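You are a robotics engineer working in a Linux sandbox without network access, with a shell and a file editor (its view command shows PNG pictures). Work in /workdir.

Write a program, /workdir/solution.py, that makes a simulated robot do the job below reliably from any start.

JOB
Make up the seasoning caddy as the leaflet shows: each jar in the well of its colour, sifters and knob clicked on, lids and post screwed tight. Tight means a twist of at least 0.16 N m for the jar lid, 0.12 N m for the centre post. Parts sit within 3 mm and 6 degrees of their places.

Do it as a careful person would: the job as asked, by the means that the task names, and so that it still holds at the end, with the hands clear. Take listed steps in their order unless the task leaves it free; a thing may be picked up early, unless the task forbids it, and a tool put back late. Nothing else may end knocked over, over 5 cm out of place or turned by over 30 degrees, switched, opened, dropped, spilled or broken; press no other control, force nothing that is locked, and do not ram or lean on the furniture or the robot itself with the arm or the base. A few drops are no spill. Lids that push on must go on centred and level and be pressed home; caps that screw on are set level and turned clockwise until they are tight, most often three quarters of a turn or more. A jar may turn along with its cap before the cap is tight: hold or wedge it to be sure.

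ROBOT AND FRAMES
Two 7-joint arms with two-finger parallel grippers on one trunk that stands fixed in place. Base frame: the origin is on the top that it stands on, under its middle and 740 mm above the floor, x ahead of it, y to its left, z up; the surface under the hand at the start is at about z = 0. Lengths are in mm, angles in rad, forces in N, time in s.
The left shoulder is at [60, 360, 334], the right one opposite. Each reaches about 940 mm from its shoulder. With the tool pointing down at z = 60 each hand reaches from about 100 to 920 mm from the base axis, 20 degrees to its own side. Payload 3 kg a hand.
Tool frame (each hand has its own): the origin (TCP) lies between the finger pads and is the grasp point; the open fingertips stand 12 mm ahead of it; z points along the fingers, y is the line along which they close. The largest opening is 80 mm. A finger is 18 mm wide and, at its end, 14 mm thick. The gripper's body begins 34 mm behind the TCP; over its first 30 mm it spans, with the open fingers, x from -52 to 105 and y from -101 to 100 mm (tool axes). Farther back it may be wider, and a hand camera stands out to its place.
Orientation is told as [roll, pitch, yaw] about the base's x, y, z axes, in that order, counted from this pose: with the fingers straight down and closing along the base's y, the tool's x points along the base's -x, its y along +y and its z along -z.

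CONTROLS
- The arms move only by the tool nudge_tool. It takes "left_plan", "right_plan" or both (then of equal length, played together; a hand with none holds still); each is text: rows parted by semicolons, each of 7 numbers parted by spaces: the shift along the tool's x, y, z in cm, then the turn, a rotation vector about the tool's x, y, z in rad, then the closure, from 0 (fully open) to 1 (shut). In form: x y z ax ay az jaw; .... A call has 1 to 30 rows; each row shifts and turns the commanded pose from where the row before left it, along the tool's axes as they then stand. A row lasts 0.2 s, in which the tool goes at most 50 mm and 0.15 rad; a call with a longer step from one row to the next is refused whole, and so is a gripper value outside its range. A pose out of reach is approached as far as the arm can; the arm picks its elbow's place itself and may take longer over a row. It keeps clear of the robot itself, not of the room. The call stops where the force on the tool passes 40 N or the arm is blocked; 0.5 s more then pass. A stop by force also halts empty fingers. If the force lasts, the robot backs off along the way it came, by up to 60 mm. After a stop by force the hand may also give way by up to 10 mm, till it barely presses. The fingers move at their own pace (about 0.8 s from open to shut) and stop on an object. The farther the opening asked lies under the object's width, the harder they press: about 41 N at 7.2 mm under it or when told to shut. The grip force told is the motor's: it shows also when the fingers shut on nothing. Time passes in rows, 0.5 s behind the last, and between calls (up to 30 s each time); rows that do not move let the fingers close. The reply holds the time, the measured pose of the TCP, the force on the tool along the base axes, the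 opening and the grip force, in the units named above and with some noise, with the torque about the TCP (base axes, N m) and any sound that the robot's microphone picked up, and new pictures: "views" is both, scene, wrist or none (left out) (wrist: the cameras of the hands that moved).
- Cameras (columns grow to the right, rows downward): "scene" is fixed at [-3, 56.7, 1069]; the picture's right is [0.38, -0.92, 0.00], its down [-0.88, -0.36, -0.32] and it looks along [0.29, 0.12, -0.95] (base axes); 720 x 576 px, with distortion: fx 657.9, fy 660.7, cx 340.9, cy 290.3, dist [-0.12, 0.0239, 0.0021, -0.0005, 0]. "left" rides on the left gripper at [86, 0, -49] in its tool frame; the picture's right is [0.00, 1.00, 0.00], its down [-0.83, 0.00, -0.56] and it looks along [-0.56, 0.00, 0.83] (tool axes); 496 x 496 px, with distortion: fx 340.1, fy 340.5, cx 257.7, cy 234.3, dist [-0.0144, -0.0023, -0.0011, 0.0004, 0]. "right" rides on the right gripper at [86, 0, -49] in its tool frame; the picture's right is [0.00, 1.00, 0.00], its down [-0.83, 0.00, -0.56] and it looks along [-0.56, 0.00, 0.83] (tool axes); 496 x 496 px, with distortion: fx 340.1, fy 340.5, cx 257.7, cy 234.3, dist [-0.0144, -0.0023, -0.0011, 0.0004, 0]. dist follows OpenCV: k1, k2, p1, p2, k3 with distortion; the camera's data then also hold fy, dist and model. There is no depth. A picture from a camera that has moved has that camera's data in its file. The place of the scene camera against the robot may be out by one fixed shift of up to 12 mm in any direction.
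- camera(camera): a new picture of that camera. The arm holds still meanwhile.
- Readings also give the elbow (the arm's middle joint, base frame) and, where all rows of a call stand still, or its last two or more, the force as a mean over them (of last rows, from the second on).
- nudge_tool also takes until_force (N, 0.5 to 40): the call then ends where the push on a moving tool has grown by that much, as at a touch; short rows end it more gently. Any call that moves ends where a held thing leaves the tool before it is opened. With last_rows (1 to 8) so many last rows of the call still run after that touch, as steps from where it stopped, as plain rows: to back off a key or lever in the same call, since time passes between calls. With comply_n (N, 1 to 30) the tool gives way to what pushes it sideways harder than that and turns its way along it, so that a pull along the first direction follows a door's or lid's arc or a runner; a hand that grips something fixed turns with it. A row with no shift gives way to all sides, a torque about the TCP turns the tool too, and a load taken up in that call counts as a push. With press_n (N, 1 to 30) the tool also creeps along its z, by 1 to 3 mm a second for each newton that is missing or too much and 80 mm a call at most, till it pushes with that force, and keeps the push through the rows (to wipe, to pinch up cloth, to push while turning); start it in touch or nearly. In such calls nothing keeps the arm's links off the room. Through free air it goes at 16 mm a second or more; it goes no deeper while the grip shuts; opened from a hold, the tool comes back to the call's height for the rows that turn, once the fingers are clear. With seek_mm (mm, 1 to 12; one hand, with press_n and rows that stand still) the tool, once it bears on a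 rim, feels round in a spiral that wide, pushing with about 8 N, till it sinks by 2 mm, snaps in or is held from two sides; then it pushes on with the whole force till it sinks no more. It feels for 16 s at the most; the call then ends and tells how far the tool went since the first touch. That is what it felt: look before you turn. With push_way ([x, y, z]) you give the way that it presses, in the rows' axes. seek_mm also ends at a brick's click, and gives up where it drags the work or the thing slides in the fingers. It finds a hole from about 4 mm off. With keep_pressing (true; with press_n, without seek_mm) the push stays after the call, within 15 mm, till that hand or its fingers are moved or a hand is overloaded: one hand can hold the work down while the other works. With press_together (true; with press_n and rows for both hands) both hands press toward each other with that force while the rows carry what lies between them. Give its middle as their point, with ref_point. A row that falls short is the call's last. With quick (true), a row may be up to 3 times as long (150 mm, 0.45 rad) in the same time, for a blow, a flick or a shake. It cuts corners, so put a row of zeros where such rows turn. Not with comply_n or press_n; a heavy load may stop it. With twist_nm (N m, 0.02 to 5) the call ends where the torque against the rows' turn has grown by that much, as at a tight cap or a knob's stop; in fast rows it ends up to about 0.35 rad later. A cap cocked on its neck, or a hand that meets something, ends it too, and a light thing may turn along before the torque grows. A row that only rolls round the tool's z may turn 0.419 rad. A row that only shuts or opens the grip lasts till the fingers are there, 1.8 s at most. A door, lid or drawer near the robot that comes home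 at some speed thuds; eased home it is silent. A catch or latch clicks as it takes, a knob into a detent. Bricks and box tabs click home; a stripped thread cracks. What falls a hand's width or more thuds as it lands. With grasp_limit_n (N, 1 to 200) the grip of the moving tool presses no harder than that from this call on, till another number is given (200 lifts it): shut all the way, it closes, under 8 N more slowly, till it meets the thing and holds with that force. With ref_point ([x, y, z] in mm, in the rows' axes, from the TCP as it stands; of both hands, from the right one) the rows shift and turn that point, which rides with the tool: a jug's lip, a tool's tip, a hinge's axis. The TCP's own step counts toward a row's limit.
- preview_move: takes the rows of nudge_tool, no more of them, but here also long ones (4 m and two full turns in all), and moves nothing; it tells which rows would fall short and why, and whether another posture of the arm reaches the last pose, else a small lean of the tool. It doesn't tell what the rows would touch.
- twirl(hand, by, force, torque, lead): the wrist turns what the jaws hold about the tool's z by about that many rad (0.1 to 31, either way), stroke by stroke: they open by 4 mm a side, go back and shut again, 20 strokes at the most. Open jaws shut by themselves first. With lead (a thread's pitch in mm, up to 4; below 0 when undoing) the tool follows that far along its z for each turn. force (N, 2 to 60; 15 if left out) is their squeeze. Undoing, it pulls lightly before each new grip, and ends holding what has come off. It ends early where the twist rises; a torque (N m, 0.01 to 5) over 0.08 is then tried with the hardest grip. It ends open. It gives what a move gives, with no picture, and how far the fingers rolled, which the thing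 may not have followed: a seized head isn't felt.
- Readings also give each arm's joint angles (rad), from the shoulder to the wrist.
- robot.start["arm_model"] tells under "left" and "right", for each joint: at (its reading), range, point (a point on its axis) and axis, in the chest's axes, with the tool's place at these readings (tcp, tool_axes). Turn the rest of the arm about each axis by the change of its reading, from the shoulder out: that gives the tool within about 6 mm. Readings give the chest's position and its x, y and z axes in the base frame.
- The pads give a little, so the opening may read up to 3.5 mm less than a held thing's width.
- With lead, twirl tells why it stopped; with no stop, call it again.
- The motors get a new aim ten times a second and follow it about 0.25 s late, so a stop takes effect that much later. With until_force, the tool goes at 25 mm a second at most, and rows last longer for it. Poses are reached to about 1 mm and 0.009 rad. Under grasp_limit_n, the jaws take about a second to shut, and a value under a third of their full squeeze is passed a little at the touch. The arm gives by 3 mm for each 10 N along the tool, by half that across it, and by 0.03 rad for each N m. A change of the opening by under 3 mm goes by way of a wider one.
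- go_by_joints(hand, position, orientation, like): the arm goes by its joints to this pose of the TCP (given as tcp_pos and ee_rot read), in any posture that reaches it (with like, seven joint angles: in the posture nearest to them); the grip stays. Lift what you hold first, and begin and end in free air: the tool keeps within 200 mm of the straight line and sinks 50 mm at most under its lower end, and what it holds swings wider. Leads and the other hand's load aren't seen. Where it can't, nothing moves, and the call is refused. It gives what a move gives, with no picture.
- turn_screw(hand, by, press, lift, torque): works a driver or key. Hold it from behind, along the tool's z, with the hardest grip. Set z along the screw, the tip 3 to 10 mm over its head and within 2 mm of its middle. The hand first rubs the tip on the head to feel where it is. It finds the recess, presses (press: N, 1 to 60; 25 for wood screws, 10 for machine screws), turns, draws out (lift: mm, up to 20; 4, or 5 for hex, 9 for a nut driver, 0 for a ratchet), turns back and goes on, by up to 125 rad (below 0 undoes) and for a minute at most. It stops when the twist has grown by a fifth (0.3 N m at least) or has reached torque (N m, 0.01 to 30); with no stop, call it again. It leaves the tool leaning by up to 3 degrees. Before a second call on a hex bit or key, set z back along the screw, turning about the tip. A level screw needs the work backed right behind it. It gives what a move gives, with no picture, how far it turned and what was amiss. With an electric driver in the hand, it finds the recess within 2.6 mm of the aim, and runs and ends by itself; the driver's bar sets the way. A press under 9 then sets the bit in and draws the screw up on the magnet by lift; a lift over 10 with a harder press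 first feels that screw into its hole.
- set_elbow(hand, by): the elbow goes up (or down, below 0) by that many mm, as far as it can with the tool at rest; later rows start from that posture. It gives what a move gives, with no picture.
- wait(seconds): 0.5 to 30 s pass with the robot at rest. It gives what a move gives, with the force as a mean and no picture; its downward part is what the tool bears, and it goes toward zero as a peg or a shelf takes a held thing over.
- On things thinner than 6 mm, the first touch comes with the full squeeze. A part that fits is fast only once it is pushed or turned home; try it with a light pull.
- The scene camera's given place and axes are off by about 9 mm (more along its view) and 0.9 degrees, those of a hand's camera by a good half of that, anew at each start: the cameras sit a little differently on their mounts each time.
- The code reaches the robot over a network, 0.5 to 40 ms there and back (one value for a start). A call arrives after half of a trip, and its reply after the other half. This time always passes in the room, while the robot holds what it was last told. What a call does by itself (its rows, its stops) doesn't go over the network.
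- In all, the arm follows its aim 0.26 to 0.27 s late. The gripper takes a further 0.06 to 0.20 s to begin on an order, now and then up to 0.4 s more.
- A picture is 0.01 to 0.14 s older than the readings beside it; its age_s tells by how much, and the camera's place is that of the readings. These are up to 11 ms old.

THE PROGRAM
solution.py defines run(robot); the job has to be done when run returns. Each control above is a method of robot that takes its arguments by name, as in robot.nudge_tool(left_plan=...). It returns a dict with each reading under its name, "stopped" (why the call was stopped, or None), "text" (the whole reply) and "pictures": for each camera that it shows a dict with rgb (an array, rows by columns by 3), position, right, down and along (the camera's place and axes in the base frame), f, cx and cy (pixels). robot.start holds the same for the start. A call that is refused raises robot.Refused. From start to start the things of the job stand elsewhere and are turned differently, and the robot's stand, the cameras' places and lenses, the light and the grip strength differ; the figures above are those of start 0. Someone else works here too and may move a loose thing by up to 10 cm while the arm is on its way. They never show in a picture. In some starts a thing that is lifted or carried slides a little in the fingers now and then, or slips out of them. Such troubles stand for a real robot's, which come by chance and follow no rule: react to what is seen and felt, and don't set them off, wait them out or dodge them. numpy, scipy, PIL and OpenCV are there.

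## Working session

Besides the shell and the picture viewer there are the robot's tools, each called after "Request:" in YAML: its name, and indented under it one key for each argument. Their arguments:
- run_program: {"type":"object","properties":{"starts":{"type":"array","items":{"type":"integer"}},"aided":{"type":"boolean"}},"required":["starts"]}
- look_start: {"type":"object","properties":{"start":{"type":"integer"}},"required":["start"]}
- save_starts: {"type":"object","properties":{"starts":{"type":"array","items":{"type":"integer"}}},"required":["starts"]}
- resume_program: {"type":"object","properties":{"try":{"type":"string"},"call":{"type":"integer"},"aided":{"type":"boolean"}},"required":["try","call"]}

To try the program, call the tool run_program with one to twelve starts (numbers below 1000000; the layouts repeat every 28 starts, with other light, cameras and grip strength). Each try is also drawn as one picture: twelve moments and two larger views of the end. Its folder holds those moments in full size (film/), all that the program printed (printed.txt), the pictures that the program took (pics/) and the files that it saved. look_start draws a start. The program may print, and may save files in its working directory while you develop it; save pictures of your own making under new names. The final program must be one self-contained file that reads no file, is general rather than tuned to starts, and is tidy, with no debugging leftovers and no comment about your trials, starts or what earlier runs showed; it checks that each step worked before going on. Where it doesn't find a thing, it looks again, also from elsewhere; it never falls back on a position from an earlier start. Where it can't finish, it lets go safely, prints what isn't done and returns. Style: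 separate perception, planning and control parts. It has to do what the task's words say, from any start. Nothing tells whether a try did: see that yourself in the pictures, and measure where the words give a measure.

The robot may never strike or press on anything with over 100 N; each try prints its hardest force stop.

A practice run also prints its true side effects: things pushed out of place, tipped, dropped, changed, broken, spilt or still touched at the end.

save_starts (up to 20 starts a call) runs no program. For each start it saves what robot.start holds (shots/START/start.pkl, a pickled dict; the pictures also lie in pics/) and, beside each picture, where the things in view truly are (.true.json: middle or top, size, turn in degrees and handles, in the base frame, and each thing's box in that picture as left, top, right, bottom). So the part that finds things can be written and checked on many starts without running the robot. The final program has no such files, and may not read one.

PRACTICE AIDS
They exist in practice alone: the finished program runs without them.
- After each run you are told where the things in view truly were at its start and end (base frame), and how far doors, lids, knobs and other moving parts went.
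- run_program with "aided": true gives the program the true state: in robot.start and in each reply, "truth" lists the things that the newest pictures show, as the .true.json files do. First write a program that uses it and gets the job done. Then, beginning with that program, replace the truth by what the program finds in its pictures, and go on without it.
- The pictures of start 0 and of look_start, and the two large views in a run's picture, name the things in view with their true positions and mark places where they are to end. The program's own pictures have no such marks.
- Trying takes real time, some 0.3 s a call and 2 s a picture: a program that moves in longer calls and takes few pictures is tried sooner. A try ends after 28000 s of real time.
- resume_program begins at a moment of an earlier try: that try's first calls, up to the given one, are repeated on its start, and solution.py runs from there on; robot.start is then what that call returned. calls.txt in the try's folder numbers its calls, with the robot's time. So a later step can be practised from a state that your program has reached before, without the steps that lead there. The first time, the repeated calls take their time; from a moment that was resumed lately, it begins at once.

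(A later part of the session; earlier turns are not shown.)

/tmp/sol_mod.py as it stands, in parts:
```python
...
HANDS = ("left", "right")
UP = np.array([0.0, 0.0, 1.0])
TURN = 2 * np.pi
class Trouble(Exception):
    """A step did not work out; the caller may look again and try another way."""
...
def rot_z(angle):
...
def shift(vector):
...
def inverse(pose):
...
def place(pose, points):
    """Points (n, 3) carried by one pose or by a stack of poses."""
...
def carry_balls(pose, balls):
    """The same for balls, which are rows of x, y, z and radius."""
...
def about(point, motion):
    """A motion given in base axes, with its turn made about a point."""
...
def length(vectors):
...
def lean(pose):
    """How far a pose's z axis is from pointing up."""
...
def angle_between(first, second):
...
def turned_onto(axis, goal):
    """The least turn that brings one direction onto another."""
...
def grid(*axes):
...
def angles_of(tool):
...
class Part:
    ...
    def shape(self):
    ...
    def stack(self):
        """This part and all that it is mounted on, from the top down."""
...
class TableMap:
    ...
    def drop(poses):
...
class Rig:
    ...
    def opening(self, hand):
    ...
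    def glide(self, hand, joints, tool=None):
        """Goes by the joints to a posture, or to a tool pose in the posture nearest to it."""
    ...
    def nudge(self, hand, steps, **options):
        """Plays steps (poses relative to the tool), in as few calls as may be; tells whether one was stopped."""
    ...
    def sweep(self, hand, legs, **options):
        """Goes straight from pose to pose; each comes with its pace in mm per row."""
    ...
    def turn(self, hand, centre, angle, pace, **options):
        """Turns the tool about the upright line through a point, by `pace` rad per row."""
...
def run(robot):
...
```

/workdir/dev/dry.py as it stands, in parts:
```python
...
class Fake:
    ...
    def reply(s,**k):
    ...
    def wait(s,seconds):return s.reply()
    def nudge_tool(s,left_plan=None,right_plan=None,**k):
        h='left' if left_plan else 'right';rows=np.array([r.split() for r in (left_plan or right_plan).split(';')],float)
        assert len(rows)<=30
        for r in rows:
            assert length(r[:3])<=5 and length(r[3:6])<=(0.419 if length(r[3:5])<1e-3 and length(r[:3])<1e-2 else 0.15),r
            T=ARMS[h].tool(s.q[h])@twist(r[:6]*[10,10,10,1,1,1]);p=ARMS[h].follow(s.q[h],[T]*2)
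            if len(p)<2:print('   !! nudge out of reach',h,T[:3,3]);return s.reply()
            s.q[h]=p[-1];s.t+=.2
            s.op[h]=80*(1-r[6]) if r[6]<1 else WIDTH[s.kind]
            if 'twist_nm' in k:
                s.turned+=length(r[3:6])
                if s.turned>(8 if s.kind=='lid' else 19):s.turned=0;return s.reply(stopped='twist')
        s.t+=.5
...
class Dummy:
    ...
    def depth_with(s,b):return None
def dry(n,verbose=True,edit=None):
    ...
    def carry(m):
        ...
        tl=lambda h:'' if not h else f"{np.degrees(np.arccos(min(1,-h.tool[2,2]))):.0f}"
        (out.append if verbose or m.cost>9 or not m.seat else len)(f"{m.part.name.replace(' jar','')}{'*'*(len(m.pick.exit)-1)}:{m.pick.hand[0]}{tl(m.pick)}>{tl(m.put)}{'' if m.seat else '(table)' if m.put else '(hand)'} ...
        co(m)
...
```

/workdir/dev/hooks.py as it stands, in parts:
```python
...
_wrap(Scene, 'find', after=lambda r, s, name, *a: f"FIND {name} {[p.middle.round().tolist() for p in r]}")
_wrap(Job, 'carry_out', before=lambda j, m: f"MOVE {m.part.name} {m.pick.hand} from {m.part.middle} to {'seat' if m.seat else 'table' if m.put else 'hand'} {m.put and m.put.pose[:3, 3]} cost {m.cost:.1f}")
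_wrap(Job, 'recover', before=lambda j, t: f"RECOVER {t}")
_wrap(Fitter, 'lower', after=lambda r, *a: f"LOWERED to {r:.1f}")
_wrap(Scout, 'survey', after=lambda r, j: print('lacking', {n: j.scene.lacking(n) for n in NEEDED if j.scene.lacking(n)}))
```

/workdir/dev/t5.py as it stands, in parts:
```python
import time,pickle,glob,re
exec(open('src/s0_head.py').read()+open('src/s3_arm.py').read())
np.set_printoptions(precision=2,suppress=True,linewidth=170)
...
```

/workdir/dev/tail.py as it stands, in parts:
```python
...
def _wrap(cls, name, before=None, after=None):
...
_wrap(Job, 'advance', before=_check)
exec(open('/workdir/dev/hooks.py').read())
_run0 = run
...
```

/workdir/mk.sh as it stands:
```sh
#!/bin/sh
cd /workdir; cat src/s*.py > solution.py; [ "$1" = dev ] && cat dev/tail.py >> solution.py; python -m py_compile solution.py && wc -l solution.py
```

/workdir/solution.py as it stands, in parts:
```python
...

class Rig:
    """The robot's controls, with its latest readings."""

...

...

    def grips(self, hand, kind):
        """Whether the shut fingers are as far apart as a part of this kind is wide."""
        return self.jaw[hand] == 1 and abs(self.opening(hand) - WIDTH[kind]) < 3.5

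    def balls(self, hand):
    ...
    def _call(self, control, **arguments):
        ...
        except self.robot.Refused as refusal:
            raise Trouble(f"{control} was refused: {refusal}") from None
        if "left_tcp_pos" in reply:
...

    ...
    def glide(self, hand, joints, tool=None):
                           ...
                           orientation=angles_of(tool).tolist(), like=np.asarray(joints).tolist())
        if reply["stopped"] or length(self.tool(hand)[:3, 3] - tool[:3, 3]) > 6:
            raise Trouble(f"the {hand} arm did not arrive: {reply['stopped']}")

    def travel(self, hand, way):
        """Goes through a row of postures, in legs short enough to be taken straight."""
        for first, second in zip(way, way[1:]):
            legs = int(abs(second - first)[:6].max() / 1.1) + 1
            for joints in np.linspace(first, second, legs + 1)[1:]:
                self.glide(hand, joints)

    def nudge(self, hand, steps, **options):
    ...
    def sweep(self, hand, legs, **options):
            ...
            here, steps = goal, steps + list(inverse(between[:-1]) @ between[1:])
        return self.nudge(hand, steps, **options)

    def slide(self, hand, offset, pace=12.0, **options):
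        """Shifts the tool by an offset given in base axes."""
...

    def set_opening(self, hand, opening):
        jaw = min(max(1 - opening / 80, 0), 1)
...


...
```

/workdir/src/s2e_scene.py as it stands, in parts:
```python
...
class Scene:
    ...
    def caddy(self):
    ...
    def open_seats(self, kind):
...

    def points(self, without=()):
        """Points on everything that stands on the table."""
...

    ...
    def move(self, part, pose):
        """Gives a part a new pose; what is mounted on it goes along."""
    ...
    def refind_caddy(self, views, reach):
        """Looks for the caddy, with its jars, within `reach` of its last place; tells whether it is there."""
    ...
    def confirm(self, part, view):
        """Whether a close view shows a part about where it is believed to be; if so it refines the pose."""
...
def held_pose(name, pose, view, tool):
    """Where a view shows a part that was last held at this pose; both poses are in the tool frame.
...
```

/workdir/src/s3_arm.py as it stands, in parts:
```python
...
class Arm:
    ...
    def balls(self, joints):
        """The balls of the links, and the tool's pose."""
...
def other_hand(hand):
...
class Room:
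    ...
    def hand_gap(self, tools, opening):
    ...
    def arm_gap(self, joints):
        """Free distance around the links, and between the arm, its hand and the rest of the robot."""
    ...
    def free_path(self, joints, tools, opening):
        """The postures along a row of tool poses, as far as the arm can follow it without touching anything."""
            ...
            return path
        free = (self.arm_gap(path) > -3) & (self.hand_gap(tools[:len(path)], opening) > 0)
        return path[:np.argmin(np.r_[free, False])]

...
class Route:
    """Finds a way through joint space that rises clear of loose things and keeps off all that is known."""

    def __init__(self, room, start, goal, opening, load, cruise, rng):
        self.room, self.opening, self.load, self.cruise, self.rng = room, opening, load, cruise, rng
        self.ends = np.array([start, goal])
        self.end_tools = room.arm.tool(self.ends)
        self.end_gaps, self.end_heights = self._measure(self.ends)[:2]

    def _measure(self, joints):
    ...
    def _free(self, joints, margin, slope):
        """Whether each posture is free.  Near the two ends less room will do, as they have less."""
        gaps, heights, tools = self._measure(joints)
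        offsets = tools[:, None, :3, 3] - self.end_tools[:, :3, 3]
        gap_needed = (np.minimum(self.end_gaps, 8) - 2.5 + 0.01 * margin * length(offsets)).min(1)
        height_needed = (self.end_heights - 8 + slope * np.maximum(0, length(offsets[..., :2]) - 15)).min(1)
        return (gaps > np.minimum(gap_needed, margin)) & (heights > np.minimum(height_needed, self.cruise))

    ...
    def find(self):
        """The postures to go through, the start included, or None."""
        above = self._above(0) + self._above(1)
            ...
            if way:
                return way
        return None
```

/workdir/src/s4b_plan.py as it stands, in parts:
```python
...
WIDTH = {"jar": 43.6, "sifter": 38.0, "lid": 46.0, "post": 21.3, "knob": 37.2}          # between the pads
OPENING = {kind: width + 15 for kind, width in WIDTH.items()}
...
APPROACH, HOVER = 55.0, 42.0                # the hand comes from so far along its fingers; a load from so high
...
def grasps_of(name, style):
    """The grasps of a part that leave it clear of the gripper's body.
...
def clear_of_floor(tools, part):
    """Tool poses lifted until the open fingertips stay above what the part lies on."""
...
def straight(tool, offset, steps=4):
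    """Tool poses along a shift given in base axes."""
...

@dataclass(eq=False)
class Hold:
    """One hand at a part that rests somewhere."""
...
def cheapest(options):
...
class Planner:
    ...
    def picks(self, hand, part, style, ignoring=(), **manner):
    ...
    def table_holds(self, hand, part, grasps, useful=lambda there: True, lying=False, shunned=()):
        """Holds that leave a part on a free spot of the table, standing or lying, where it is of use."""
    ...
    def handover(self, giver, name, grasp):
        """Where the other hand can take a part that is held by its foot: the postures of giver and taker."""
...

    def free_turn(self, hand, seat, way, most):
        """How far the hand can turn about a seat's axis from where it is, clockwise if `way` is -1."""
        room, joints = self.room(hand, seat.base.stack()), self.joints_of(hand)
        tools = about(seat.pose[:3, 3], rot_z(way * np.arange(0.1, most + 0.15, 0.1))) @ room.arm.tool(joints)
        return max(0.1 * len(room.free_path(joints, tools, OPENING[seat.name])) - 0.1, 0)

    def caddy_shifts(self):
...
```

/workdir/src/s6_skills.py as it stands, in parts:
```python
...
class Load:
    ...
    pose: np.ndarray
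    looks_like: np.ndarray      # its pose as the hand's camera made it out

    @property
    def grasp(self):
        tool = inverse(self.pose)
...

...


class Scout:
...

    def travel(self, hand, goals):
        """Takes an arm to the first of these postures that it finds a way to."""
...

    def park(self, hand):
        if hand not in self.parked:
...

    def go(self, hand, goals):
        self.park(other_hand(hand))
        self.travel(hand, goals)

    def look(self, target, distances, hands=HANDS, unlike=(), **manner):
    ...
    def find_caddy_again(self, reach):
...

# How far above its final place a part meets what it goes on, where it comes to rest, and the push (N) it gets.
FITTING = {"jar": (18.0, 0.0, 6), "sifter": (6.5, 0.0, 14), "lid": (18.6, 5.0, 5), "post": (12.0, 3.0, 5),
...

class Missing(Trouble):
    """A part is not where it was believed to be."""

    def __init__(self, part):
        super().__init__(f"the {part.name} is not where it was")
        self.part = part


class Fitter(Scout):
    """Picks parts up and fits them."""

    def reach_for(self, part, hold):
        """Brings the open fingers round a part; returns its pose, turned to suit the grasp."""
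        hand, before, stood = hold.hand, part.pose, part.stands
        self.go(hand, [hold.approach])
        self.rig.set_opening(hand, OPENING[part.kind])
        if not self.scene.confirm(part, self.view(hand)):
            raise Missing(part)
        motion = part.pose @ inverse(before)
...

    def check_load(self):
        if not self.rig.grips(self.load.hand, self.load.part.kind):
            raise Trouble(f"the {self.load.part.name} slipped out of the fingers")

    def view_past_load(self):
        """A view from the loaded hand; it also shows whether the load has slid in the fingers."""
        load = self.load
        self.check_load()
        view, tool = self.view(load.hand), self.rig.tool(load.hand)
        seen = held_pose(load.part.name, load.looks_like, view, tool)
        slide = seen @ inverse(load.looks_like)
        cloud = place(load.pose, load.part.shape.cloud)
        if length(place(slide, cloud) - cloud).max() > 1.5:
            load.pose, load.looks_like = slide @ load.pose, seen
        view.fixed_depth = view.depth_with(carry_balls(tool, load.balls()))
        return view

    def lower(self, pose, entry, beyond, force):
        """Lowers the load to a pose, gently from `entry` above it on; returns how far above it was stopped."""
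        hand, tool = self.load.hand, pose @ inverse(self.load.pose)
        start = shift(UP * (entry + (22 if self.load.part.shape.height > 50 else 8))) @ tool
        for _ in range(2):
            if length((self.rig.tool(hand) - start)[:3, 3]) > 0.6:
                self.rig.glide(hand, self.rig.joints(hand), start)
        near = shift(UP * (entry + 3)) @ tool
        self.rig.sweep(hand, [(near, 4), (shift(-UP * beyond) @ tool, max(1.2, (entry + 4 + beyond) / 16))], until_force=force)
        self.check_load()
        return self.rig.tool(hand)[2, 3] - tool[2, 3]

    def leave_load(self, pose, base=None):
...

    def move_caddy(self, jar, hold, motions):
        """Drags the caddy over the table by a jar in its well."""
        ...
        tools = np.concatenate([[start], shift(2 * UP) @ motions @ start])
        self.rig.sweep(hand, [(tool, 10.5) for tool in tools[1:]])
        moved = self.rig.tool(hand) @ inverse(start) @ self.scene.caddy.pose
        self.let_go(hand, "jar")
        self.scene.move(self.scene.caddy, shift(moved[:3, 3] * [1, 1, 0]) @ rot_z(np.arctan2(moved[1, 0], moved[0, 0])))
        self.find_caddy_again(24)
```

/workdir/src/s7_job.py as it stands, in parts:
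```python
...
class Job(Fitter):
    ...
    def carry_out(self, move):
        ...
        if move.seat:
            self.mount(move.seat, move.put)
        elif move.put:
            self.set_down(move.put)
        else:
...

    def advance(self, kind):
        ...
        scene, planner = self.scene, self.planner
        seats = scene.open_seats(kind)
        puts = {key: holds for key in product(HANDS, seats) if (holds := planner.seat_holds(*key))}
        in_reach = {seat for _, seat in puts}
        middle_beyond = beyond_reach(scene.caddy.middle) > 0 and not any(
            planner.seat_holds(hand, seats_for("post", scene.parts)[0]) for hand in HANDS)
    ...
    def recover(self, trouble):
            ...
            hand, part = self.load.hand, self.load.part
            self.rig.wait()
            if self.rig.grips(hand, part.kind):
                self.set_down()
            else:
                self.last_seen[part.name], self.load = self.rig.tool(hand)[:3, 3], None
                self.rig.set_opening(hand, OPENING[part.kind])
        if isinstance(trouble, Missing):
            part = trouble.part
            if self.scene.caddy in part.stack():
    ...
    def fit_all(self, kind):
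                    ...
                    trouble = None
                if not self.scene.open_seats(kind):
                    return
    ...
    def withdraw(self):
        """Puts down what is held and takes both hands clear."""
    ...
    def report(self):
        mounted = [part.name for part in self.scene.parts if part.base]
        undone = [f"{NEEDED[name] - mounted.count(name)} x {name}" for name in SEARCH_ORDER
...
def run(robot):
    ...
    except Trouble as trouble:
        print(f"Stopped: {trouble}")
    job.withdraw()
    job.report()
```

```bash
cd /workdir; cat > /tmp/e.py <<'EOF'
from dev.ed import sub
# ---- rig
sub('s5_rig.py','''class Rig:
    """The robot's controls''','''class Refusal(Trouble):
    """The robot turned a call down; nothing has moved."""


class Rig:
    """The robot's controls''')
sub('s5_rig.py','''    def grips(self, hand, kind):
        """Whether the shut fingers are as far apart as a part of this kind is wide."""
        return self.jaw[hand] == 1 and abs(self.opening(hand) - WIDTH[kind]) < 3.5
''','''    def holds(self, hand):
        """Whether there is anything between the shut fingers."""
        return self.jaw[hand] == 1 and self.opening(hand) > 8

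    def grips(self, hand, kind):
        """Whether the shut fingers are as far apart as a part of this kind is wide."""
        return self.holds(hand) and abs(self.opening(hand) - WIDTH[kind]) < 3.5

    def distance(self, hand, tool):
        """How far the tool is from a pose; a turn counts as it shows 50 mm from the TCP."""
        return max(length((self.tool(hand) - tool)[:3, 3]), 50 * angle_between(self.tool(hand), tool))
''')
sub('s5_rig.py','raise Trouble(f"{control} was refused','raise Refusal(f"{control} was refused')
sub('s5_rig.py','''        if reply["stopped"] or length(self.tool(hand)[:3, 3] - tool[:3, 3]) > 6:
            raise Trouble(f"the {hand} arm did not arrive: {reply['stopped']}")

    def travel(self, hand, way):
        """Goes through a row of postures, in legs short enough to be taken straight."""
        for first, second in zip(way, way[1:]):
            legs = int(abs(second - first)[:6].max() / 1.1) + 1
            for joints in np.linspace(first, second, legs + 1)[1:]:
                self.glide(hand, joints)
''','''        if reply["stopped"] or self.distance(hand, tool) > 6:
            raise Trouble(f"the {hand} arm did not arrive: {reply['stopped']}")

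    def trim(self, hand, tool, within=0.6):
        """Goes a short way to a tool pose; by the joints, which is the more exact, if the robot will."""
        try:
            for _ in range(2):
                if self.distance(hand, tool) > within:
                    self.glide(hand, self.joints(hand), tool)
        except Refusal:
            if self.sweep(hand, [(tool, 3)], until_force=8):
                raise Trouble(f"the {hand} hand met something") from None
''')
sub('s5_rig.py','''        return self.nudge(hand, steps, **options)

    def slide''','''        stopped = self.nudge(hand, steps, **options)
        if not stopped and self.distance(hand, here) > 10:
            raise Trouble(f"the {hand} arm fell short of its aim")
        return stopped

    def slide''')
sub('s5_rig.py','''    def set_opening(''','''    def roll(self, hand, angle):
        """Turns the tool briskly about its own axis."""
        rows = int(abs(angle) / 0.38) + 1
        self.nudge(hand, [rot_z(angle / rows)] * rows)

    def press(self, hand, force, **options):
        """Pushes straight down with a force."""
        self.nudge(hand, [np.eye(4)] * 3, press_n=force, push_way=(-self.tool(hand)[2, :3]).tolist(), **options)

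    def set_opening(''')
# ---- arm
sub('s3_arm.py','''        free = (self.arm_gap(path) > -3) & (self.hand_gap(tools[:len(path)], opening) > 0)
        return path[:np.argmin(np.r_[free, False])]''','''        gaps = np.array([self.arm_gap(np.r_[[joints], path]) + 3,
                         self.hand_gap(np.r_[[self.arm.tool(joints)], tools[:len(path)]], opening)])
        free = (gaps[:, 1:] > np.minimum(gaps[:, :1] - 1, 0)).all(0)
        return path[:np.argmin(np.r_[free, False])]''')
sub('s3_arm.py','''    def __init__(self, room, start, goal, opening, load, cruise, rng):
        self.room, self.opening, self.load, self.cruise, self.rng = room, opening, load, cruise, rng
        self.ends = np.array([start, goal])
''','''    def __init__(self, room, start, goal, opening, load, cruise, shunned, rng):
        self.room, self.opening, self.load, self.cruise, self.rng = room, opening, load, cruise, rng
        self.ends = np.array([start, goal])
        self.shunned = [joints for joints in shunned if abs(self.ends - joints).max(1).min() > 0.25]
''')
sub('s3_arm.py','''        gaps, heights, tools = self._measure(joints)
        offsets''','''        gaps, heights, tools = self._measure(joints)
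        for posture in self.shunned:
            gaps[abs(joints - posture).max(1) < 0.25] = -np.inf
        offsets''')
sub('s3_arm.py','''        """The postures to go through, the start included, or None."""''','''        """The postures to go through, near enough to each other for the robot to go straight; or none."""''')
sub('s3_arm.py','''            if way:
                return way
        return None
''','''            if way:
                return [joints for first, second in zip(way, way[1:])
                        for joints in np.linspace(first, second, int(abs(second - first)[:6].max() / 1.1) + 2)[1:]]
        return []
''')
# ---- planner
sub('s4b_plan.py','''    def free_turn(self, hand, seat, way, most):
        """How far the hand can turn about a seat's axis from where it is, clockwise if `way` is -1."""
        room, joints = self.room(hand, seat.base.stack()), self.joints_of(hand)
        tools = about(seat.pose[:3, 3], rot_z(way * np.arange(0.1, most + 0.15, 0.1))) @ room.arm.tool(joints)
        return max(0.1 * len(room.free_path(joints, tools, OPENING[seat.name])) - 0.1, 0)
''','''    def free_turn(self, hand, part, way):
        """How far the hand can turn about a mounted part's axis from where it is, clockwise if `way` is -1."""
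        room, joints = self.room(hand, part.stack()), self.joints_of(hand)
        tools = about(part.middle, rot_z(way * np.arange(1, 31) * 0.1)) @ room.arm.tool(joints)
        return max(0.1 * len(room.free_path(joints, tools, OPENING[part.kind] + 5)) - 0.1, 0)
''')
s=open('src/s6_skills.py').read()
a=s.index('    def travel(self, hand, goals):');b=s.index('    def park(self, hand):')
s=s[:a]+'''    def check_load(self):
        load = self.load
        here = self.rig.tool(load.hand)[:3, 3]
        if not self.rig.holds(load.hand):
            raise Dropped(load.part, (load.last_felt + here) / 2)
        load.last_felt = here

    def travel(self, hand, goals):
        """Takes an arm to the first of these postures that it finds a way to; returns that one's index."""
        self.parked.discard(hand)
        load = self.load if self.load and self.load.hand == hand else None
        room, refused = self.planner.room(hand, other_joints=self.rig.joints(other_hand(hand))), []
        for index, goal in [*enumerate(goals[:4])] * 2:
            way = Route(room, self.rig.joints(hand), goal, self.rig.opening(hand), load and load.balls(),
                        self.cruise, refused, self.rng).find()
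            for joints in way:
                try:
                    self.rig.glide(hand, joints)
                except Refusal:
                    refused.append(joints)
                    break
                if load:
                    self.check_load()
                if joints is way[-1]:
                    return index
        self.planner.barred[hand] += list(goals[:4])
        raise Trouble(f"there is no way for the {hand} arm")

'''+s[b:]
s=s.replace('''        self.park(other_hand(hand))
        self.travel(hand, goals)
''','''        self.park(other_hand(hand))
        return self.travel(hand, goals)
''')
s=s.replace('''    looks_like: np.ndarray      # its pose as the hand's camera made it out
''','''    looks_like: np.ndarray      # its pose as the hand's camera made it out
    last_felt: np.ndarray       # where (base frame) the fingers last felt it
    sag: float = 0.0            # how much lower it may hang than it seems to
''')
s=s.replace('''@dataclass(eq=False)
class Load:''','''class Missing(Trouble):
    """A part is not where it was believed to be."""

    def __init__(self, part):
        super().__init__(f"the {part.name} is not where it was")
        self.part = part


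class Dropped(Trouble):
    """A part has left the fingers about this place."""

    def __init__(self, part, spot):
        super().__init__(f"the {part.name} slipped out of the fingers")
        self.spot = spot


@dataclass(eq=False)
class Load:''')
a=s.index('# How far above its final place a part meets')
s=s[:a]+'''class Fit(NamedTuple):
    """How a kind of part goes on.  Heights count from its final place."""
    entry: float                # where it meets what it goes on
    push: float                 # the force that it gets
    rest: float = 0.0           # where a threaded part rests before it is turned
    pitch: float = 0.0
    twist: float = 0.0          # the torque (N m) that it gets


FITS = {"jar": Fit(18.0, 6), "sifter": Fit(6.5, 14), "knob": Fit(11.0, 16),
        "lid": Fit(18.6, 5, rest=5.0, pitch=4.0, twist=0.42), "post": Fit(12.0, 5, rest=3.0, pitch=1.0, twist=0.32)}


class Fitter(Scout):
    """Picks parts up and fits them."""

    def reach_for(self, part, hold):
        """Brings the open fingers round a part; returns its pose, turned to suit the grasp."""
        hand, before, stood = hold.hand, part.pose, part.stands
        self.go(hand, [hold.approach])
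        self.rig.set_opening(hand, OPENING[part.kind])
        if not self.scene.confirm(part, self.view(hand)):
            raise Missing(part)
        motion = part.pose @ inverse(before)
        tool = clear_of_floor(motion @ hold.tool, part)
        if angle_between(tool, hold.tool) > 0.13 or length((tool - hold.tool)[:3, 3]) > 12 or stood > part.stands:
            raise Trouble(f"the {part.name} lies otherwise than it seemed from afar")
        legs = [(tool @ shift(-UP * back), pace) for back, pace in ((APPROACH - 8, 4), (6, 5), (0, 2))]
        try:
            if not self.rig.sweep(hand, legs, until_force=5):
                self.rig.trim(hand, tool, 1.0)
            elif self.rig.distance(hand, tool) < 3:
                self.rig.trim(hand, self.rig.tool(hand) @ shift(-1.5 * UP))
            else:
                raise Trouble(f"the fingers met something on their way to the {part.name}")
        except Trouble:
            part.sights = []
            self.planner.barred[hand].append(hold.joints)
            self.rig.sweep(hand, [(tool @ shift(-UP * APPROACH), 8)])
            raise
        return motion @ hold.pose

    def grip(self, hand, part):
        self.rig.set_opening(hand, 0)
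        if not self.rig.grips(hand, part.kind):
            self.let_go(hand, part.kind)
            raise Missing(part)

    def let_go(self, hand, kind):
        self.rig.set_opening(hand, OPENING[kind])
        self.rig.slide(hand, -APPROACH * self.rig.tool(hand)[:3, 2])

    def take_up(self, hand, part, pose):
        """Notes a gripped part as the load: the pads have squared it up and centred it between them."""
        tool = self.rig.tool(hand)
        pose = inverse(tool) @ pose
        pose = turned_onto(pose[:3, 1], np.array([0, 1, 0])) @ pose
        pose[1, 3] = 0
        self.scene.parts = [other for other in self.scene.parts if other is not part]
        self.load = Load(hand, part, pose, held_pose(part.name, pose, self.view(hand), tool), tool[:3, 3])

    def pick(self, part, hold):
        pose = self.reach_for(part, hold)
        self.grip(hold.hand, part)
        self.take_up(hold.hand, part, pose)
        for offset in hold.exit:
            self.rig.slide(hold.hand, offset)
        self.check_load()

    def view_past_load(self):
        """A view from the loaded hand; it also shows whether the load has slid in the fingers."""
        load = self.load
        self.check_load()
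        view, tool = self.view(load.hand), self.rig.tool(load.hand)
        seen = held_pose(load.part.name, load.looks_like, view, tool)
        slide = seen @ inverse(load.looks_like)
        cloud = place(load.pose, load.part.shape.cloud)
        if length(place(slide, cloud) - cloud).max() > 1.5:
            load.pose, load.looks_like = slide @ load.pose, seen
        view.fixed_depth = view.depth_with(carry_balls(tool, load.balls()))
        return view

    def load_offset(self, pose):
        """From a pose to where the load is."""
        return (self.rig.tool(self.load.hand) @ self.load.pose - pose)[:3, 3]

    def lower(self, pose, entry, force):
        """Lowers the load till it bears with a force, gently from `entry` above a pose on."""
        load = self.load
        tool, early = pose @ inverse(load.pose), 22 if load.part.shape.height > 50 else 8
        self.rig.trim(load.hand, shift(UP * (entry + early + load.sag)) @ tool)
        near, beyond = (shift(UP * height) @ tool for height in (entry + 3, -9))
        self.rig.sweep(load.hand, [(near, 4), (beyond, max(1.2, (entry + 12) / 16))], until_force=force)
        self.check_load()

    def leave_load(self, pose, base=None):
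        part, self.load = self.load.part, None
        part.pose, part.base, part.sights = pose, base, []
        self.scene.parts.append(part)

    def set_down(self, holds=()):
        """Stands the load on a free spot of the table."""
        load = self.load
        holds = holds or sorted(self.planner.table_holds(load.hand, load.part, [load.grasp]), key=lambda h: h.cost)
        if not holds:
            raise Trouble(f"there is no room to put the {load.part.name} down")
        pose = holds[self.go(load.hand, [hold.hover for hold in holds])].pose
        self.view_past_load()
        self.lower(pose, 4, 4)
        height = self.load_offset(pose)[2]
        if height > load.sag + 7:
            load.sag = height
            self.scene.clutter = np.r_[self.scene.clutter, place(pose, grid([-20, 20], [-20, 20], [10]))]
            self.rig.slide(load.hand, HOVER * UP)
            raise Trouble(f"the {load.part.name} met something above the table")
        self.leave_load(pose)
        self.let_go(load.hand, load.part.kind)

    def turn_over(self):
        """Hands a load that is held by its foot over to the other hand."""
        load = self.load
        giver, taker, part = load.hand, other_hand(load.hand), load.part
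        giving, taking = self.planner.handover(giver, part.name, inverse(load.pose))
        self.go(giver, [giving])
        self.rig.set_opening(taker, OPENING[part.kind])
        self.travel(taker, [taking])
        self.view_past_load()
        pose = self.rig.tool(giver) @ load.pose @ rot_z(np.pi / 2)
        tool = pose @ grasps_of(part.name, "fitting")[0].tool
        if not self.rig.sweep(taker, [(tool @ shift(-UP * 50), 5), (tool, 4)], until_force=5):
            self.rig.set_opening(taker, 0)
        if not self.rig.grips(taker, part.kind):
            self.let_go(taker, part.kind)
            raise Trouble(f"the {taker} hand could not take the {part.name}")
        self.let_go(giver, part.kind)
        self.take_up(taker, part, pose)

    def sight_seat(self, seat):
        """Checks the seat's place, and the load's, from above the seat."""
        view, scene = self.view_past_load(), self.scene
        if not scene.confirm(seat.base, view):
            if not scene.refind_caddy([view], 12):
                raise Missing(seat.base)
            scene.confirm(seat.base, view)

    def insert(self, pose):
        """Pushes the load into a pose, feeling for the way in if it bears on a rim.  Returns its pose, if it is in."""
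        hand, fit = self.load.hand, FITS[self.load.part.kind]
        clicks = self.load.part.kind in ("sifter", "knob")

        def is_in():
            clicked = any("snap" in sound for sound in self.rig.sounds)
            return clicks and clicked or self.load_offset(pose)[2] < (1.5 if clicks else 3.5)

        self.rig.sounds.clear()
        self.lower(pose, fit.entry - fit.rest, fit.push)
        if is_in():
            return pose
        self.rig.press(hand, max(fit.push, 10), seek_mm=4)
        self.check_load()
        return shift(self.load_offset(pose) * [1, 1, 0]) @ pose if is_in() else None

    def mount(self, seat, holds):
        """Brings the load to its seat, fits it there and lets go."""
        hand, part, fit = self.load.hand, self.load.part, FITS[self.load.part.kind]
        offsets = [inverse(seat.pose) @ hold.pose @ shift(UP * fit.rest) for hold in holds]
        chosen = self.go(hand, [hold.hover for hold in holds])
        for _ in range(2):
            self.sight_seat(seat)
            aim = seat.pose @ offsets[chosen]
            tool = aim @ inverse(self.load.pose)
            if lean(inverse(holds[chosen].tool) @ tool) > 0.12 or not self.rig.grips(hand, part.kind):
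                raise Trouble(f"the {part.name} has shifted in the fingers")
            pose = self.insert(aim)
            if pose is not None:
                self.leave_load(pose, seat.base)
                part.turned, part.slack = 0.0, fit.pitch > 0
                return self.screw(hand, part) if part.slack else self.let_go(hand, part.kind)
            self.rig.slide(hand, UP * max(HOVER - fit.rest - self.load_offset(aim)[2], 10), 6)
        raise Trouble(f"the {part.name} does not go on")

    def grip_anew(self, hand, part, way):
        """Opens the fingers, turns as far as can be about a part on its thread, and grips it again."""
        angle = self.planner.free_turn(hand, part, way)
        self.rig.set_opening(hand, OPENING[part.kind] + 5)
        self.rig.roll(hand, -way * angle)
        yaw = angles_of(self.rig.tool(hand))[2]
        self.rig.trim(hand, shift(part.pose[:3, 3]) @ rot_z(yaw) @ grasps_of(part.name, "fitting")[0].tool, 0.8)
        self.rig.set_opening(hand, 0)
        if not self.rig.grips(hand, part.kind):
            raise Missing(part)

    def stroke(self, hand, part, angle, pace, **options):
        """Turns a part on its thread by up to this angle, clockwise if below 0.  Tells whether the twist rose."""
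        way, fit = np.sign(angle), FITS[part.kind]
        if self.planner.free_turn(hand, part, way) < min(abs(angle), 0.5):
            self.grip_anew(hand, part, -way)
        angle, before = way * min(abs(angle), self.planner.free_turn(hand, part, way)), self.rig.tool(hand)
        stopped = abs(angle) > 0.15 and self.rig.turn(hand, part.middle, angle, pace, **options)
        made = -way * angle_between(before, self.rig.tool(hand))
        if not stopped and abs(made) < 0.1:
            self.planner.barred[hand].append(self.rig.joints(hand))
            raise Trouble(f"the {hand} hand has no room to turn the {part.name}")
        sunk = np.clip(np.array([part.turned, part.turned + made]) * fit.pitch / TURN, 0, fit.rest)
        part.pose, part.turned = shift(UP * (sunk[0] - sunk[1])) @ part.pose, part.turned + made
        return stopped

    def screw(self, hand, part):
        """Turns a gripped part clockwise, briskly at first and slowly at the end, till it is tight; then lets go."""
        fit, resisted = FITS[part.kind], False
        full = fit.rest / fit.pitch * TURN
        try:
            while part.slack and part.turned < 2 * full:
                if not resisted and part.turned < full - 1.4:
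                    resisted = self.stroke(hand, part, part.turned - full + 1, 0.1, twist_nm=fit.twist / 2, press_n=4)
                elif not self.stroke(hand, part, -0.45, 0.015, twist_nm=fit.twist, press_n=4):
                    resisted = False
                elif part.turned > 0.6 * full:
                    part.slack = False
                else:
                    break
            if part.slack:
                self.take_off(hand, part)
                raise Trouble(f"the {part.name} did not sit right on its thread")
        finally:
            if not self.load:
                self.let_go(hand, part.kind)

    def take_off(self, hand, part):
        """Unscrews a gripped part and lifts it; it is the load again if it has come free."""
        part.turned = min(part.turned, 1.2 * FITS[part.kind].rest / FITS[part.kind].pitch * TURN)
        while part.turned > -0.8:
            self.stroke(hand, part, 1.2 - min(0, -part.turned), 0.1)
        tool = self.rig.tool(hand)
        if self.rig.slide(hand, HOVER * UP, 3, until_force=6):
            self.rig.sweep(hand, [(tool, 3)], until_force=8)
        else:
            part.base, part.slack = None, False
            self.take_up(hand, part, shift(HOVER * UP + part.pose[:3, 3]) @ rot_z(angles_of(tool)[2]))

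    def tighten(self, part):
        """Takes hold of a part that was left slack on its thread, and screws it on."""
        hold = cheapest([hold for hand in HANDS for hold in self.planner.picks(hand, part, "fitting", part.stack())])
        if not hold:
            raise Trouble(f"the slack {part.name} is out of reach")
        self.reach_for(part, hold)
        self.grip(hold.hand, part)
        self.screw(hold.hand, part)

'''+s[s.index('    def move_caddy(self, jar'):]
s=s.replace('''        self.rig.sweep(hand, [(tool, 10.5) for tool in tools[1:]])
        moved = self.rig.tool(hand) @ inverse(start) @ self.scene.caddy.pose
        self.let_go(hand, "jar")
        self.scene.move(self.scene.caddy, shift(moved[:3, 3] * [1, 1, 0]) @ rot_z(np.arctan2(moved[1, 0], moved[0, 0])))
        self.find_caddy_again(24)''','''        try:
            self.rig.sweep(hand, [(tool, 10.5) for tool in tools[1:]])
        finally:
            moved = self.rig.tool(hand) @ inverse(start) @ self.scene.caddy.pose
            yaw = np.arctan2(moved[1, 0], moved[0, 0])
            self.scene.move(self.scene.caddy, shift(moved[:3, 3] * [1, 1, 0]) @ rot_z(yaw))
            self.let_go(hand, "jar")
        self.find_caddy_again(24)''')
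s=s.replace("1.2 - min(0, -part.turned)","max(part.turned, 0) + 1.2")
open('src/s6_skills.py','w').write(s)

sub('s7_job.py','''            self.mount(move.seat, move.put)
        elif move.put:
            self.set_down(move.put)''','''            self.mount(move.seat, move.puts)
        elif move.puts:
            self.set_down(move.puts)''')
sub('s7_job.py','''        seats = scene.open_seats(kind)
''','''        seats = scene.open_seats(kind)
        if scene.slack_parts():
            return self.tighten(scene.slack_parts()[0])
''')
sub('s7_job.py','''            self.rig.wait()
            if self.rig.grips(hand, part.kind):
                self.set_down()
            else:
                self.last_seen[part.name], self.load = self.rig.tool(hand)[:3, 3], None
                self.rig.set_opening(hand, OPENING[part.kind])
''','''            self.rig.wait()
            try:
                self.check_load()
                self.set_down()
            except Dropped as drop:
                self.last_seen[part.name], self.load = drop.spot, None
                self.rig.set_opening(hand, OPENING[part.kind])
''')
sub('s7_job.py','''                if not self.scene.open_seats(kind):''','''                if not self.scene.open_seats(kind) and not self.scene.slack_parts():''')
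sub('s7_job.py','''for part in self.scene.parts if part.base]''','''for part in self.scene.parts if part.base and not part.slack]''')
sub('s7_job.py','''        print(f"Stopped: {trouble}")
    job.withdraw()
    job.report()''','''        print(f"Stopped: {trouble}")
    finally:
        job.withdraw()
        job.report()''')
sub('s2e_scene.py','''    def points(self, without=()):''','''    def slack_parts(self):
        return [part for part in self.parts if part.slack]

    def points(self, without=()):''')
sub('dev/hooks.py',"""'table' if m.put else 'hand'} {m.put and m.put.pose[:3, 3]}""","""'table' if m.puts else 'hand'} {m.puts and m.puts[0].pose[:3, 3]}""")
sub('dev/hooks.py','''after=lambda r, *a: f"LOWERED to {r:.1f}")''','''after=lambda r, s, pose, *a: f"LOWERED to {s.load_offset(pose)}")
_wrap(Fitter, 'stroke', after=lambda r, s, hand, part, *a, **k: f"STROKE {part.name} {r} turned {part.turned:.2f}")''')
sub('dev/dry.py',"{tl(m.put)}{'' if m.seat else '(table)' if m.put else '(hand)'}","{tl(m.puts and m.puts[0])}{'' if m.seat else '(table)' if m.puts else '(hand)'}")
sub('dev/dry.py',"(8 if s.kind=='lid' else 19)","(7.7 if s.kind=='lid' else 19)")
EOF
python /tmp/e.py 2>&1 | tail -3; PYTHONPATH=. python /tmp/e.py 2>&1 | tail -3; ./mk.sh dev; time sh dryall.sh 9 12
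```

```text
    s=open(f).read(); assert s.count(a)==n,(f,a,s.count(a)); open(f,'w').write(s.replace(a,b))
                             ^^^^^^^^^^^^^
AssertionError: ('/workdir/src/s5_rig.py', '    def grips(self, hand, kind):\n        """Whether the shut fingers are as far apart as a part of this kind is wide."""\n        return self.jaw[hand] == 1 and abs(self.opening(hand) - WIDTH[kind]) < 3.5\n', 0)
2588 solution.py
== 9 sifter:l11>11(table)[4] sifter:l11>11(table)[5] lid:l0>0(table)[3] knob:l2>11(table)[3] | sim 841 calls 402 cpu 125
Setback: there is no way for the left arm
== 12 yellow:l57>57(table)[10] green:l57>57(table)[10] sifter:l0>0(table)[4] sifter:l11>11(table)[5] lid:l11>11(table)[4] | sim 932 calls 460 cpu 213
real	4m48.510s
user	5m36.628s
sys	0m6.159s
```

```bash
cd /workdir; grep -n "class Refusal" src/*.py; python - <<'EOF'
from dev.ed import sub
sub('s5_rig.py','''class Refusal(Trouble):
    """The robot turned a call down; nothing has moved."""


class Refusal''','class Refusal')
EOF
grep -n "class Refusal" src/*.py; export OMP_NUM_THREADS=1 OPENBLAS_NUM_THREADS=1; cat > /tmp/p.py <<'EOF'
import cProfile,pstats
from dev.dry import *
L.PATIENCE=2
cProfile.run('dry(12,True)','/tmp/prof')
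pstats.Stats('/tmp/prof').sort_stats('cumtime').print_stats(32)
EOF
PYTHONPATH=. python /tmp/p.py 2>&1 | cut -c1-200 | grep -v "^$"
```

```text
src/s5_rig.py:7:class Refusal(Trouble):
src/s5_rig.py:11:class Refusal(Trouble):
src/s5_rig.py:7:class Refusal(Trouble):
Traceback (most recent call last):
  File "/tmp/p.py", line 2, in <module>
    from dev.dry import *
  File "/workdir/dev/dry.py", line 2, in <module>
    import dev.lib as L
  File "/workdir/dev/lib.py", line 4, in <module>
    exec(compile(_src,'/tmp/sol_mod.py','exec'))
    ~~~~^^^^^^^^^^^^^^^^^^^^^^^^^^^^^^^^^^^^^^^^
  File "/tmp/sol_mod.py", line 12, in <module>
    import cv2
ModuleNotFoundError: No module named 'cv2'
```

```bash
cd /workdir; echo $PYTHONPATH; export OMP_NUM_THREADS=1 OPENBLAS_NUM_THREADS=1; python /tmp/p.py 2>&1 | cut -c1-200 | grep -v "^$"
```

```text
Setback: there is no way for the left arm
== 12 purple:l11>11[4] red:l23>23[4] blue:l23>23[9] blue:l11>11[5] yellow:l57>57(table)[10] yellow:l11>11[4] green:l57>57(table)[10] green:l11>11[4] sifter:l0>0[2] sifter:l0>0[3] sifter:r0>0[3] sifter
The caddy is made up.
Mon Dec 21 19:56:00 2026    /tmp/prof
         24273470 function calls (24271495 primitive calls) in 246.483 seconds
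   Ordered by: cumulative time
   List reduced from 449 to 32 due to restriction <32>
   ncalls  tottime  percall  cumtime  percall filename:lineno(function)
        1    0.000    0.000  246.489  246.489 {built-in method builtins.exec}
        1    0.000    0.000  246.489  246.489 <string>:1(<module>)
        1    0.000    0.000  246.489  246.489 /workdir/dev/dry.py:40(dry)
        5    0.004    0.001  245.580   49.116 /tmp/sol_mod.py:2429(fit_all)
       23    0.005    0.000  225.741    9.815 /tmp/sol_mod.py:2388(advance)
       23    0.001    0.000  119.589    5.200 /workdir/dev/dry.py:53(carry)
       23    0.000    0.000  119.586    5.199 /tmp/sol_mod.py:2378(carry_out)
    24720  104.289    0.004  107.532    0.004 /tmp/sol_mod.py:1280(_gaps)
      275    0.230    0.001  104.426    0.380 /tmp/sol_mod.py:1588(holds)
       60    0.004    0.000   98.390    1.640 /tmp/sol_mod.py:1979(travel)
       47    0.004    0.000   97.825    2.081 /tmp/sol_mod.py:2006(go)
    10348    1.355    0.000   96.762    0.009 /tmp/sol_mod.py:1284(gap)
       64    0.014    0.000   95.280    1.489 /tmp/sol_mod.py:1416(find)
     1064    0.135    0.000   90.940    0.085 /tmp/sol_mod.py:1364(_measure)
     1000    0.117    0.000   90.650    0.091 /tmp/sol_mod.py:1372(_free)
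       94    0.029    0.000   88.863    0.945 /tmp/sol_mod.py:1400(_search)
      906    0.042    0.000   88.814    0.098 /tmp/sol_mod.py:1382(_leg_free)
     2701    0.288    0.000   87.364    0.032 /tmp/sol_mod.py:1310(free_path)
     5188    9.149    0.002   80.900    0.016 /tmp/sol_mod.py:1188(follow)
       18    0.002    0.000   71.257    3.959 /tmp/sol_mod.py:2259(mount)
     4024    0.220    0.000   70.386    0.017 /tmp/sol_mod.py:1292(hand_gap)
      114    0.004    0.000   57.453    0.504 /tmp/sol_mod.py:1628(seat_holds)
       23    0.002    0.000   48.679    2.116 /tmp/sol_mod.py:1705(next_move)
     4075    1.296    0.000   47.603    0.012 /tmp/sol_mod.py:1297(arm_gap)
       23    0.000    0.000   44.888    1.952 /tmp/sol_mod.py:2158(pick)
       23    0.003    0.000   43.691    1.900 /tmp/sol_mod.py:2113(reach_for)
      137    0.010    0.000   35.477    0.259 /tmp/sol_mod.py:1624(picks)
     1185    0.104    0.000   34.217    0.029 /tmp/sol_mod.py:1560(way_out)
        6    0.001    0.000   31.225    5.204 /tmp/sol_mod.py:2304(screw)
       40    0.006    0.000   30.782    0.770 /tmp/sol_mod.py:2289(stroke)
        5    0.000    0.000   28.852    5.770 /tmp/sol_mod.py:1668(relocation)
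    16287   12.014    0.001   28.463    0.002 /tmp/sol_mod.py:1143(ball_gap)
```

```bash
cd /workdir; ./mk.sh dev
```

```text
2584 solution.py
```

Request:
run_program:
  starts: [9,1]
  aided: true

```text
start 9: the program ran to its end; ended at 1331 s after 619 calls; force stops 0; side effects: none; picture: runs/022_start9/film.png
truly, at the start (base frame, mm): caddy base middle [310.0, 210.0, 20.0], turned -90.0 degrees; paprika jar middle [401.0, 469.0, 56.0], turned 71.0 degrees; turmeric jar middle [318.0, 614.0, 56.0], turned 123.0 degrees; oregano jar middle [106.0, 121.0, 48.0], turned -100.0 degrees; garlic jar middle [266.0, 712.0, 48.0], turned -43.0 degrees; pepper jar middle [326.0, 514.0, 56.0], turned -179.0 degrees; sifter middle [286.0, -289.0, 5.0], turned -112.0 degrees; jar lid middle [568.0, -52.0, 11.0], turned -50.0 degrees; sifter middle [325.0, -20.0, 13.0], turned 136.0 degrees; jar lid middle [265.0, -193.0, 19.0], turned 174.0 degrees; sifter middle [416.0, 27.0, 13.0], turned -91.0 degrees; jar lid middle [300.0, -113.0, 19.0], turned -71.0 degrees; sifter middle [67.0, -121.0, 5.0], turned -74.0 degrees; jar lid middle [218.0, 7.0, 19.0], turned -115.0 degrees; sifter middle [68.0, -187.0, 5.0], turned 74.0 degrees; jar lid middle [362.0, -234.0, 19.0], turned -14.0 degrees
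truly, at the end (base frame, mm): caddy base middle [310.0, 210.0, 20.0], turned -90.0 degrees; paprika jar middle [237.0, 211.0, 58.0], turned 0.0 degrees; turmeric jar middle [288.0, 142.0, 58.0], turned -111.0 degrees; oregano jar middle [368.0, 168.0, 58.0], turned -129.0 degrees; garlic jar middle [368.0, 252.0, 58.0], turned 123.0 degrees; pepper jar middle [288.0, 279.0, 58.0], turned 105.0 degrees; jar lid middle [288.0, 142.0, 100.0], turned -114.0 degrees; jar lid middle [288.0, 279.0, 100.0], turned 140.0 degrees; jar lid middle [368.0, 168.0, 100.0], turned 137.0 degrees; jar lid middle [237.0, 211.0, 100.0], turned 163.0 degrees; jar lid middle [368.0, 252.0, 100.0], turned -106.0 degrees; centre post middle [310.0, 210.0, 97.0], turned -120.0 degrees; carrying knob middle [310.0, 210.0, 168.0], turned 87.0 degrees
lacking {}
Setback: the sifter is not where it was
Setback: the sifter is not where it was
Setback: the lid did not sit right on its thread
The caddy is made up.
t 1330.6 calls 619 cpu 297

start 1: the program ran to its end; ended at 2048 s after 971 calls; force stops 0; side effects: none; picture: runs/022_start1/film.png
truly, at the start (base frame, mm): caddy base middle [310.0, 510.0, 20.0], turned -90.0 degrees; paprika jar middle [65.0, 784.0, 48.0], turned 139.0 degrees; turmeric jar middle [500.0, 960.0, 48.0], turned 163.0 degrees; oregano jar middle [252.0, 772.0, 56.0], turned -137.0 degrees; garlic jar middle [90.0, 686.0, 48.0], turned 85.0 degrees; pepper jar middle [213.0, 899.0, 56.0], turned 102.0 degrees; sifter middle [134.0, 524.0, 5.0], turned -81.0 degrees; jar lid middle [223.0, 0.0, 11.0], turned -177.0 degrees; sifter middle [305.0, 47.0, 10.0], turned 131.0 degrees; jar lid middle [209.0, 103.0, 19.0], turned -5.0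 degrees; sifter middle [350.0, 116.0, 13.0], turned 69.0 degrees; jar lid middle [433.0, 123.0, 15.0], turned -54.0 degrees; sifter middle [375.0, 357.0, 13.0], turned -90.0 degrees; jar lid middle [115.0, 223.0, 11.0], turned 73.0 degrees; jar lid middle [243.0, 324.0, 19.0], turned -148.0 degrees; centre post middle [232.0, 664.0, 77.0], turned -174.0 degrees
truly, at the end (base frame, mm): caddy base middle [348.0, 512.0, 20.0], turned -59.0 degrees; paprika jar middle [286.0, 475.0, 58.0], turned 118.0 degrees; turmeric jar middle [364.0, 442.0, 58.0], turned 100.0 degrees; oregano jar middle [420.0, 506.0, 58.0], turned -98.0 degrees; garlic jar middle [376.0, 578.0, 58.0], turned 64.0 degrees; pepper jar middle [293.0, 559.0, 58.0], turned 46.0 degrees; jar lid middle [364.0, 442.0, 100.0], turned -176.0 degrees; jar lid middle [376.0, 578.0, 100.0], turned 39.0 degrees; jar lid middle [293.0, 559.0, 100.0], turned 19.0 degrees; jar lid middle [286.0, 475.0, 100.0], turned 128.0 degrees; jar lid middle [420.0, 506.0, 100.0], turned -40.0 degrees; centre post middle [348.0, 512.0, 97.0], turned 130.0 degrees; carrying knob middle [348.0, 512.0, 168.0], turned -74.0 degrees
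lacking {}
Setback: the left arm did not arrive: stopped (left hand): the held thing left the tool; the commanded pose is now the measured one
Setback: there is no way for the left arm
Setback: the left arm did not arrive: stopped (left hand): the held thing left the tool; the commanded pose is now the measured one
Setback: there is no way for the left arm
Setback: the sifter is not where it was
Setback: the green jar is not where it was
Setback: the purple jar is not where it was
Setback: the purple jar is not where it was
Setback: the purple jar is not where it was
Setback: the purple jar is not where it was
Setback: the purple jar is not where it was
Setback: the purple jar is not where it was
Setback: the sifter is not where it was
Setback: the knob has shifted in the fingers
Setback: the knob met something above the table
Setback: the knob is not where it was
Setback: the knob is not where it was
Setback: the knob has shifted in the fingers
Setback: the knob is not where it was
Setback: the knob lies otherwise than it seemed from afar
Setback: the knob lies otherwise than it seemed from afar
solution.py:1989: UserWarning: Gimbal lock detected. Setting third angle to zero since it is not possible to uniquely determine all angles.
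  self.rig.glide(hand, joints)
The caddy is made up.
t 2048.2 calls 971 cpu 501
```

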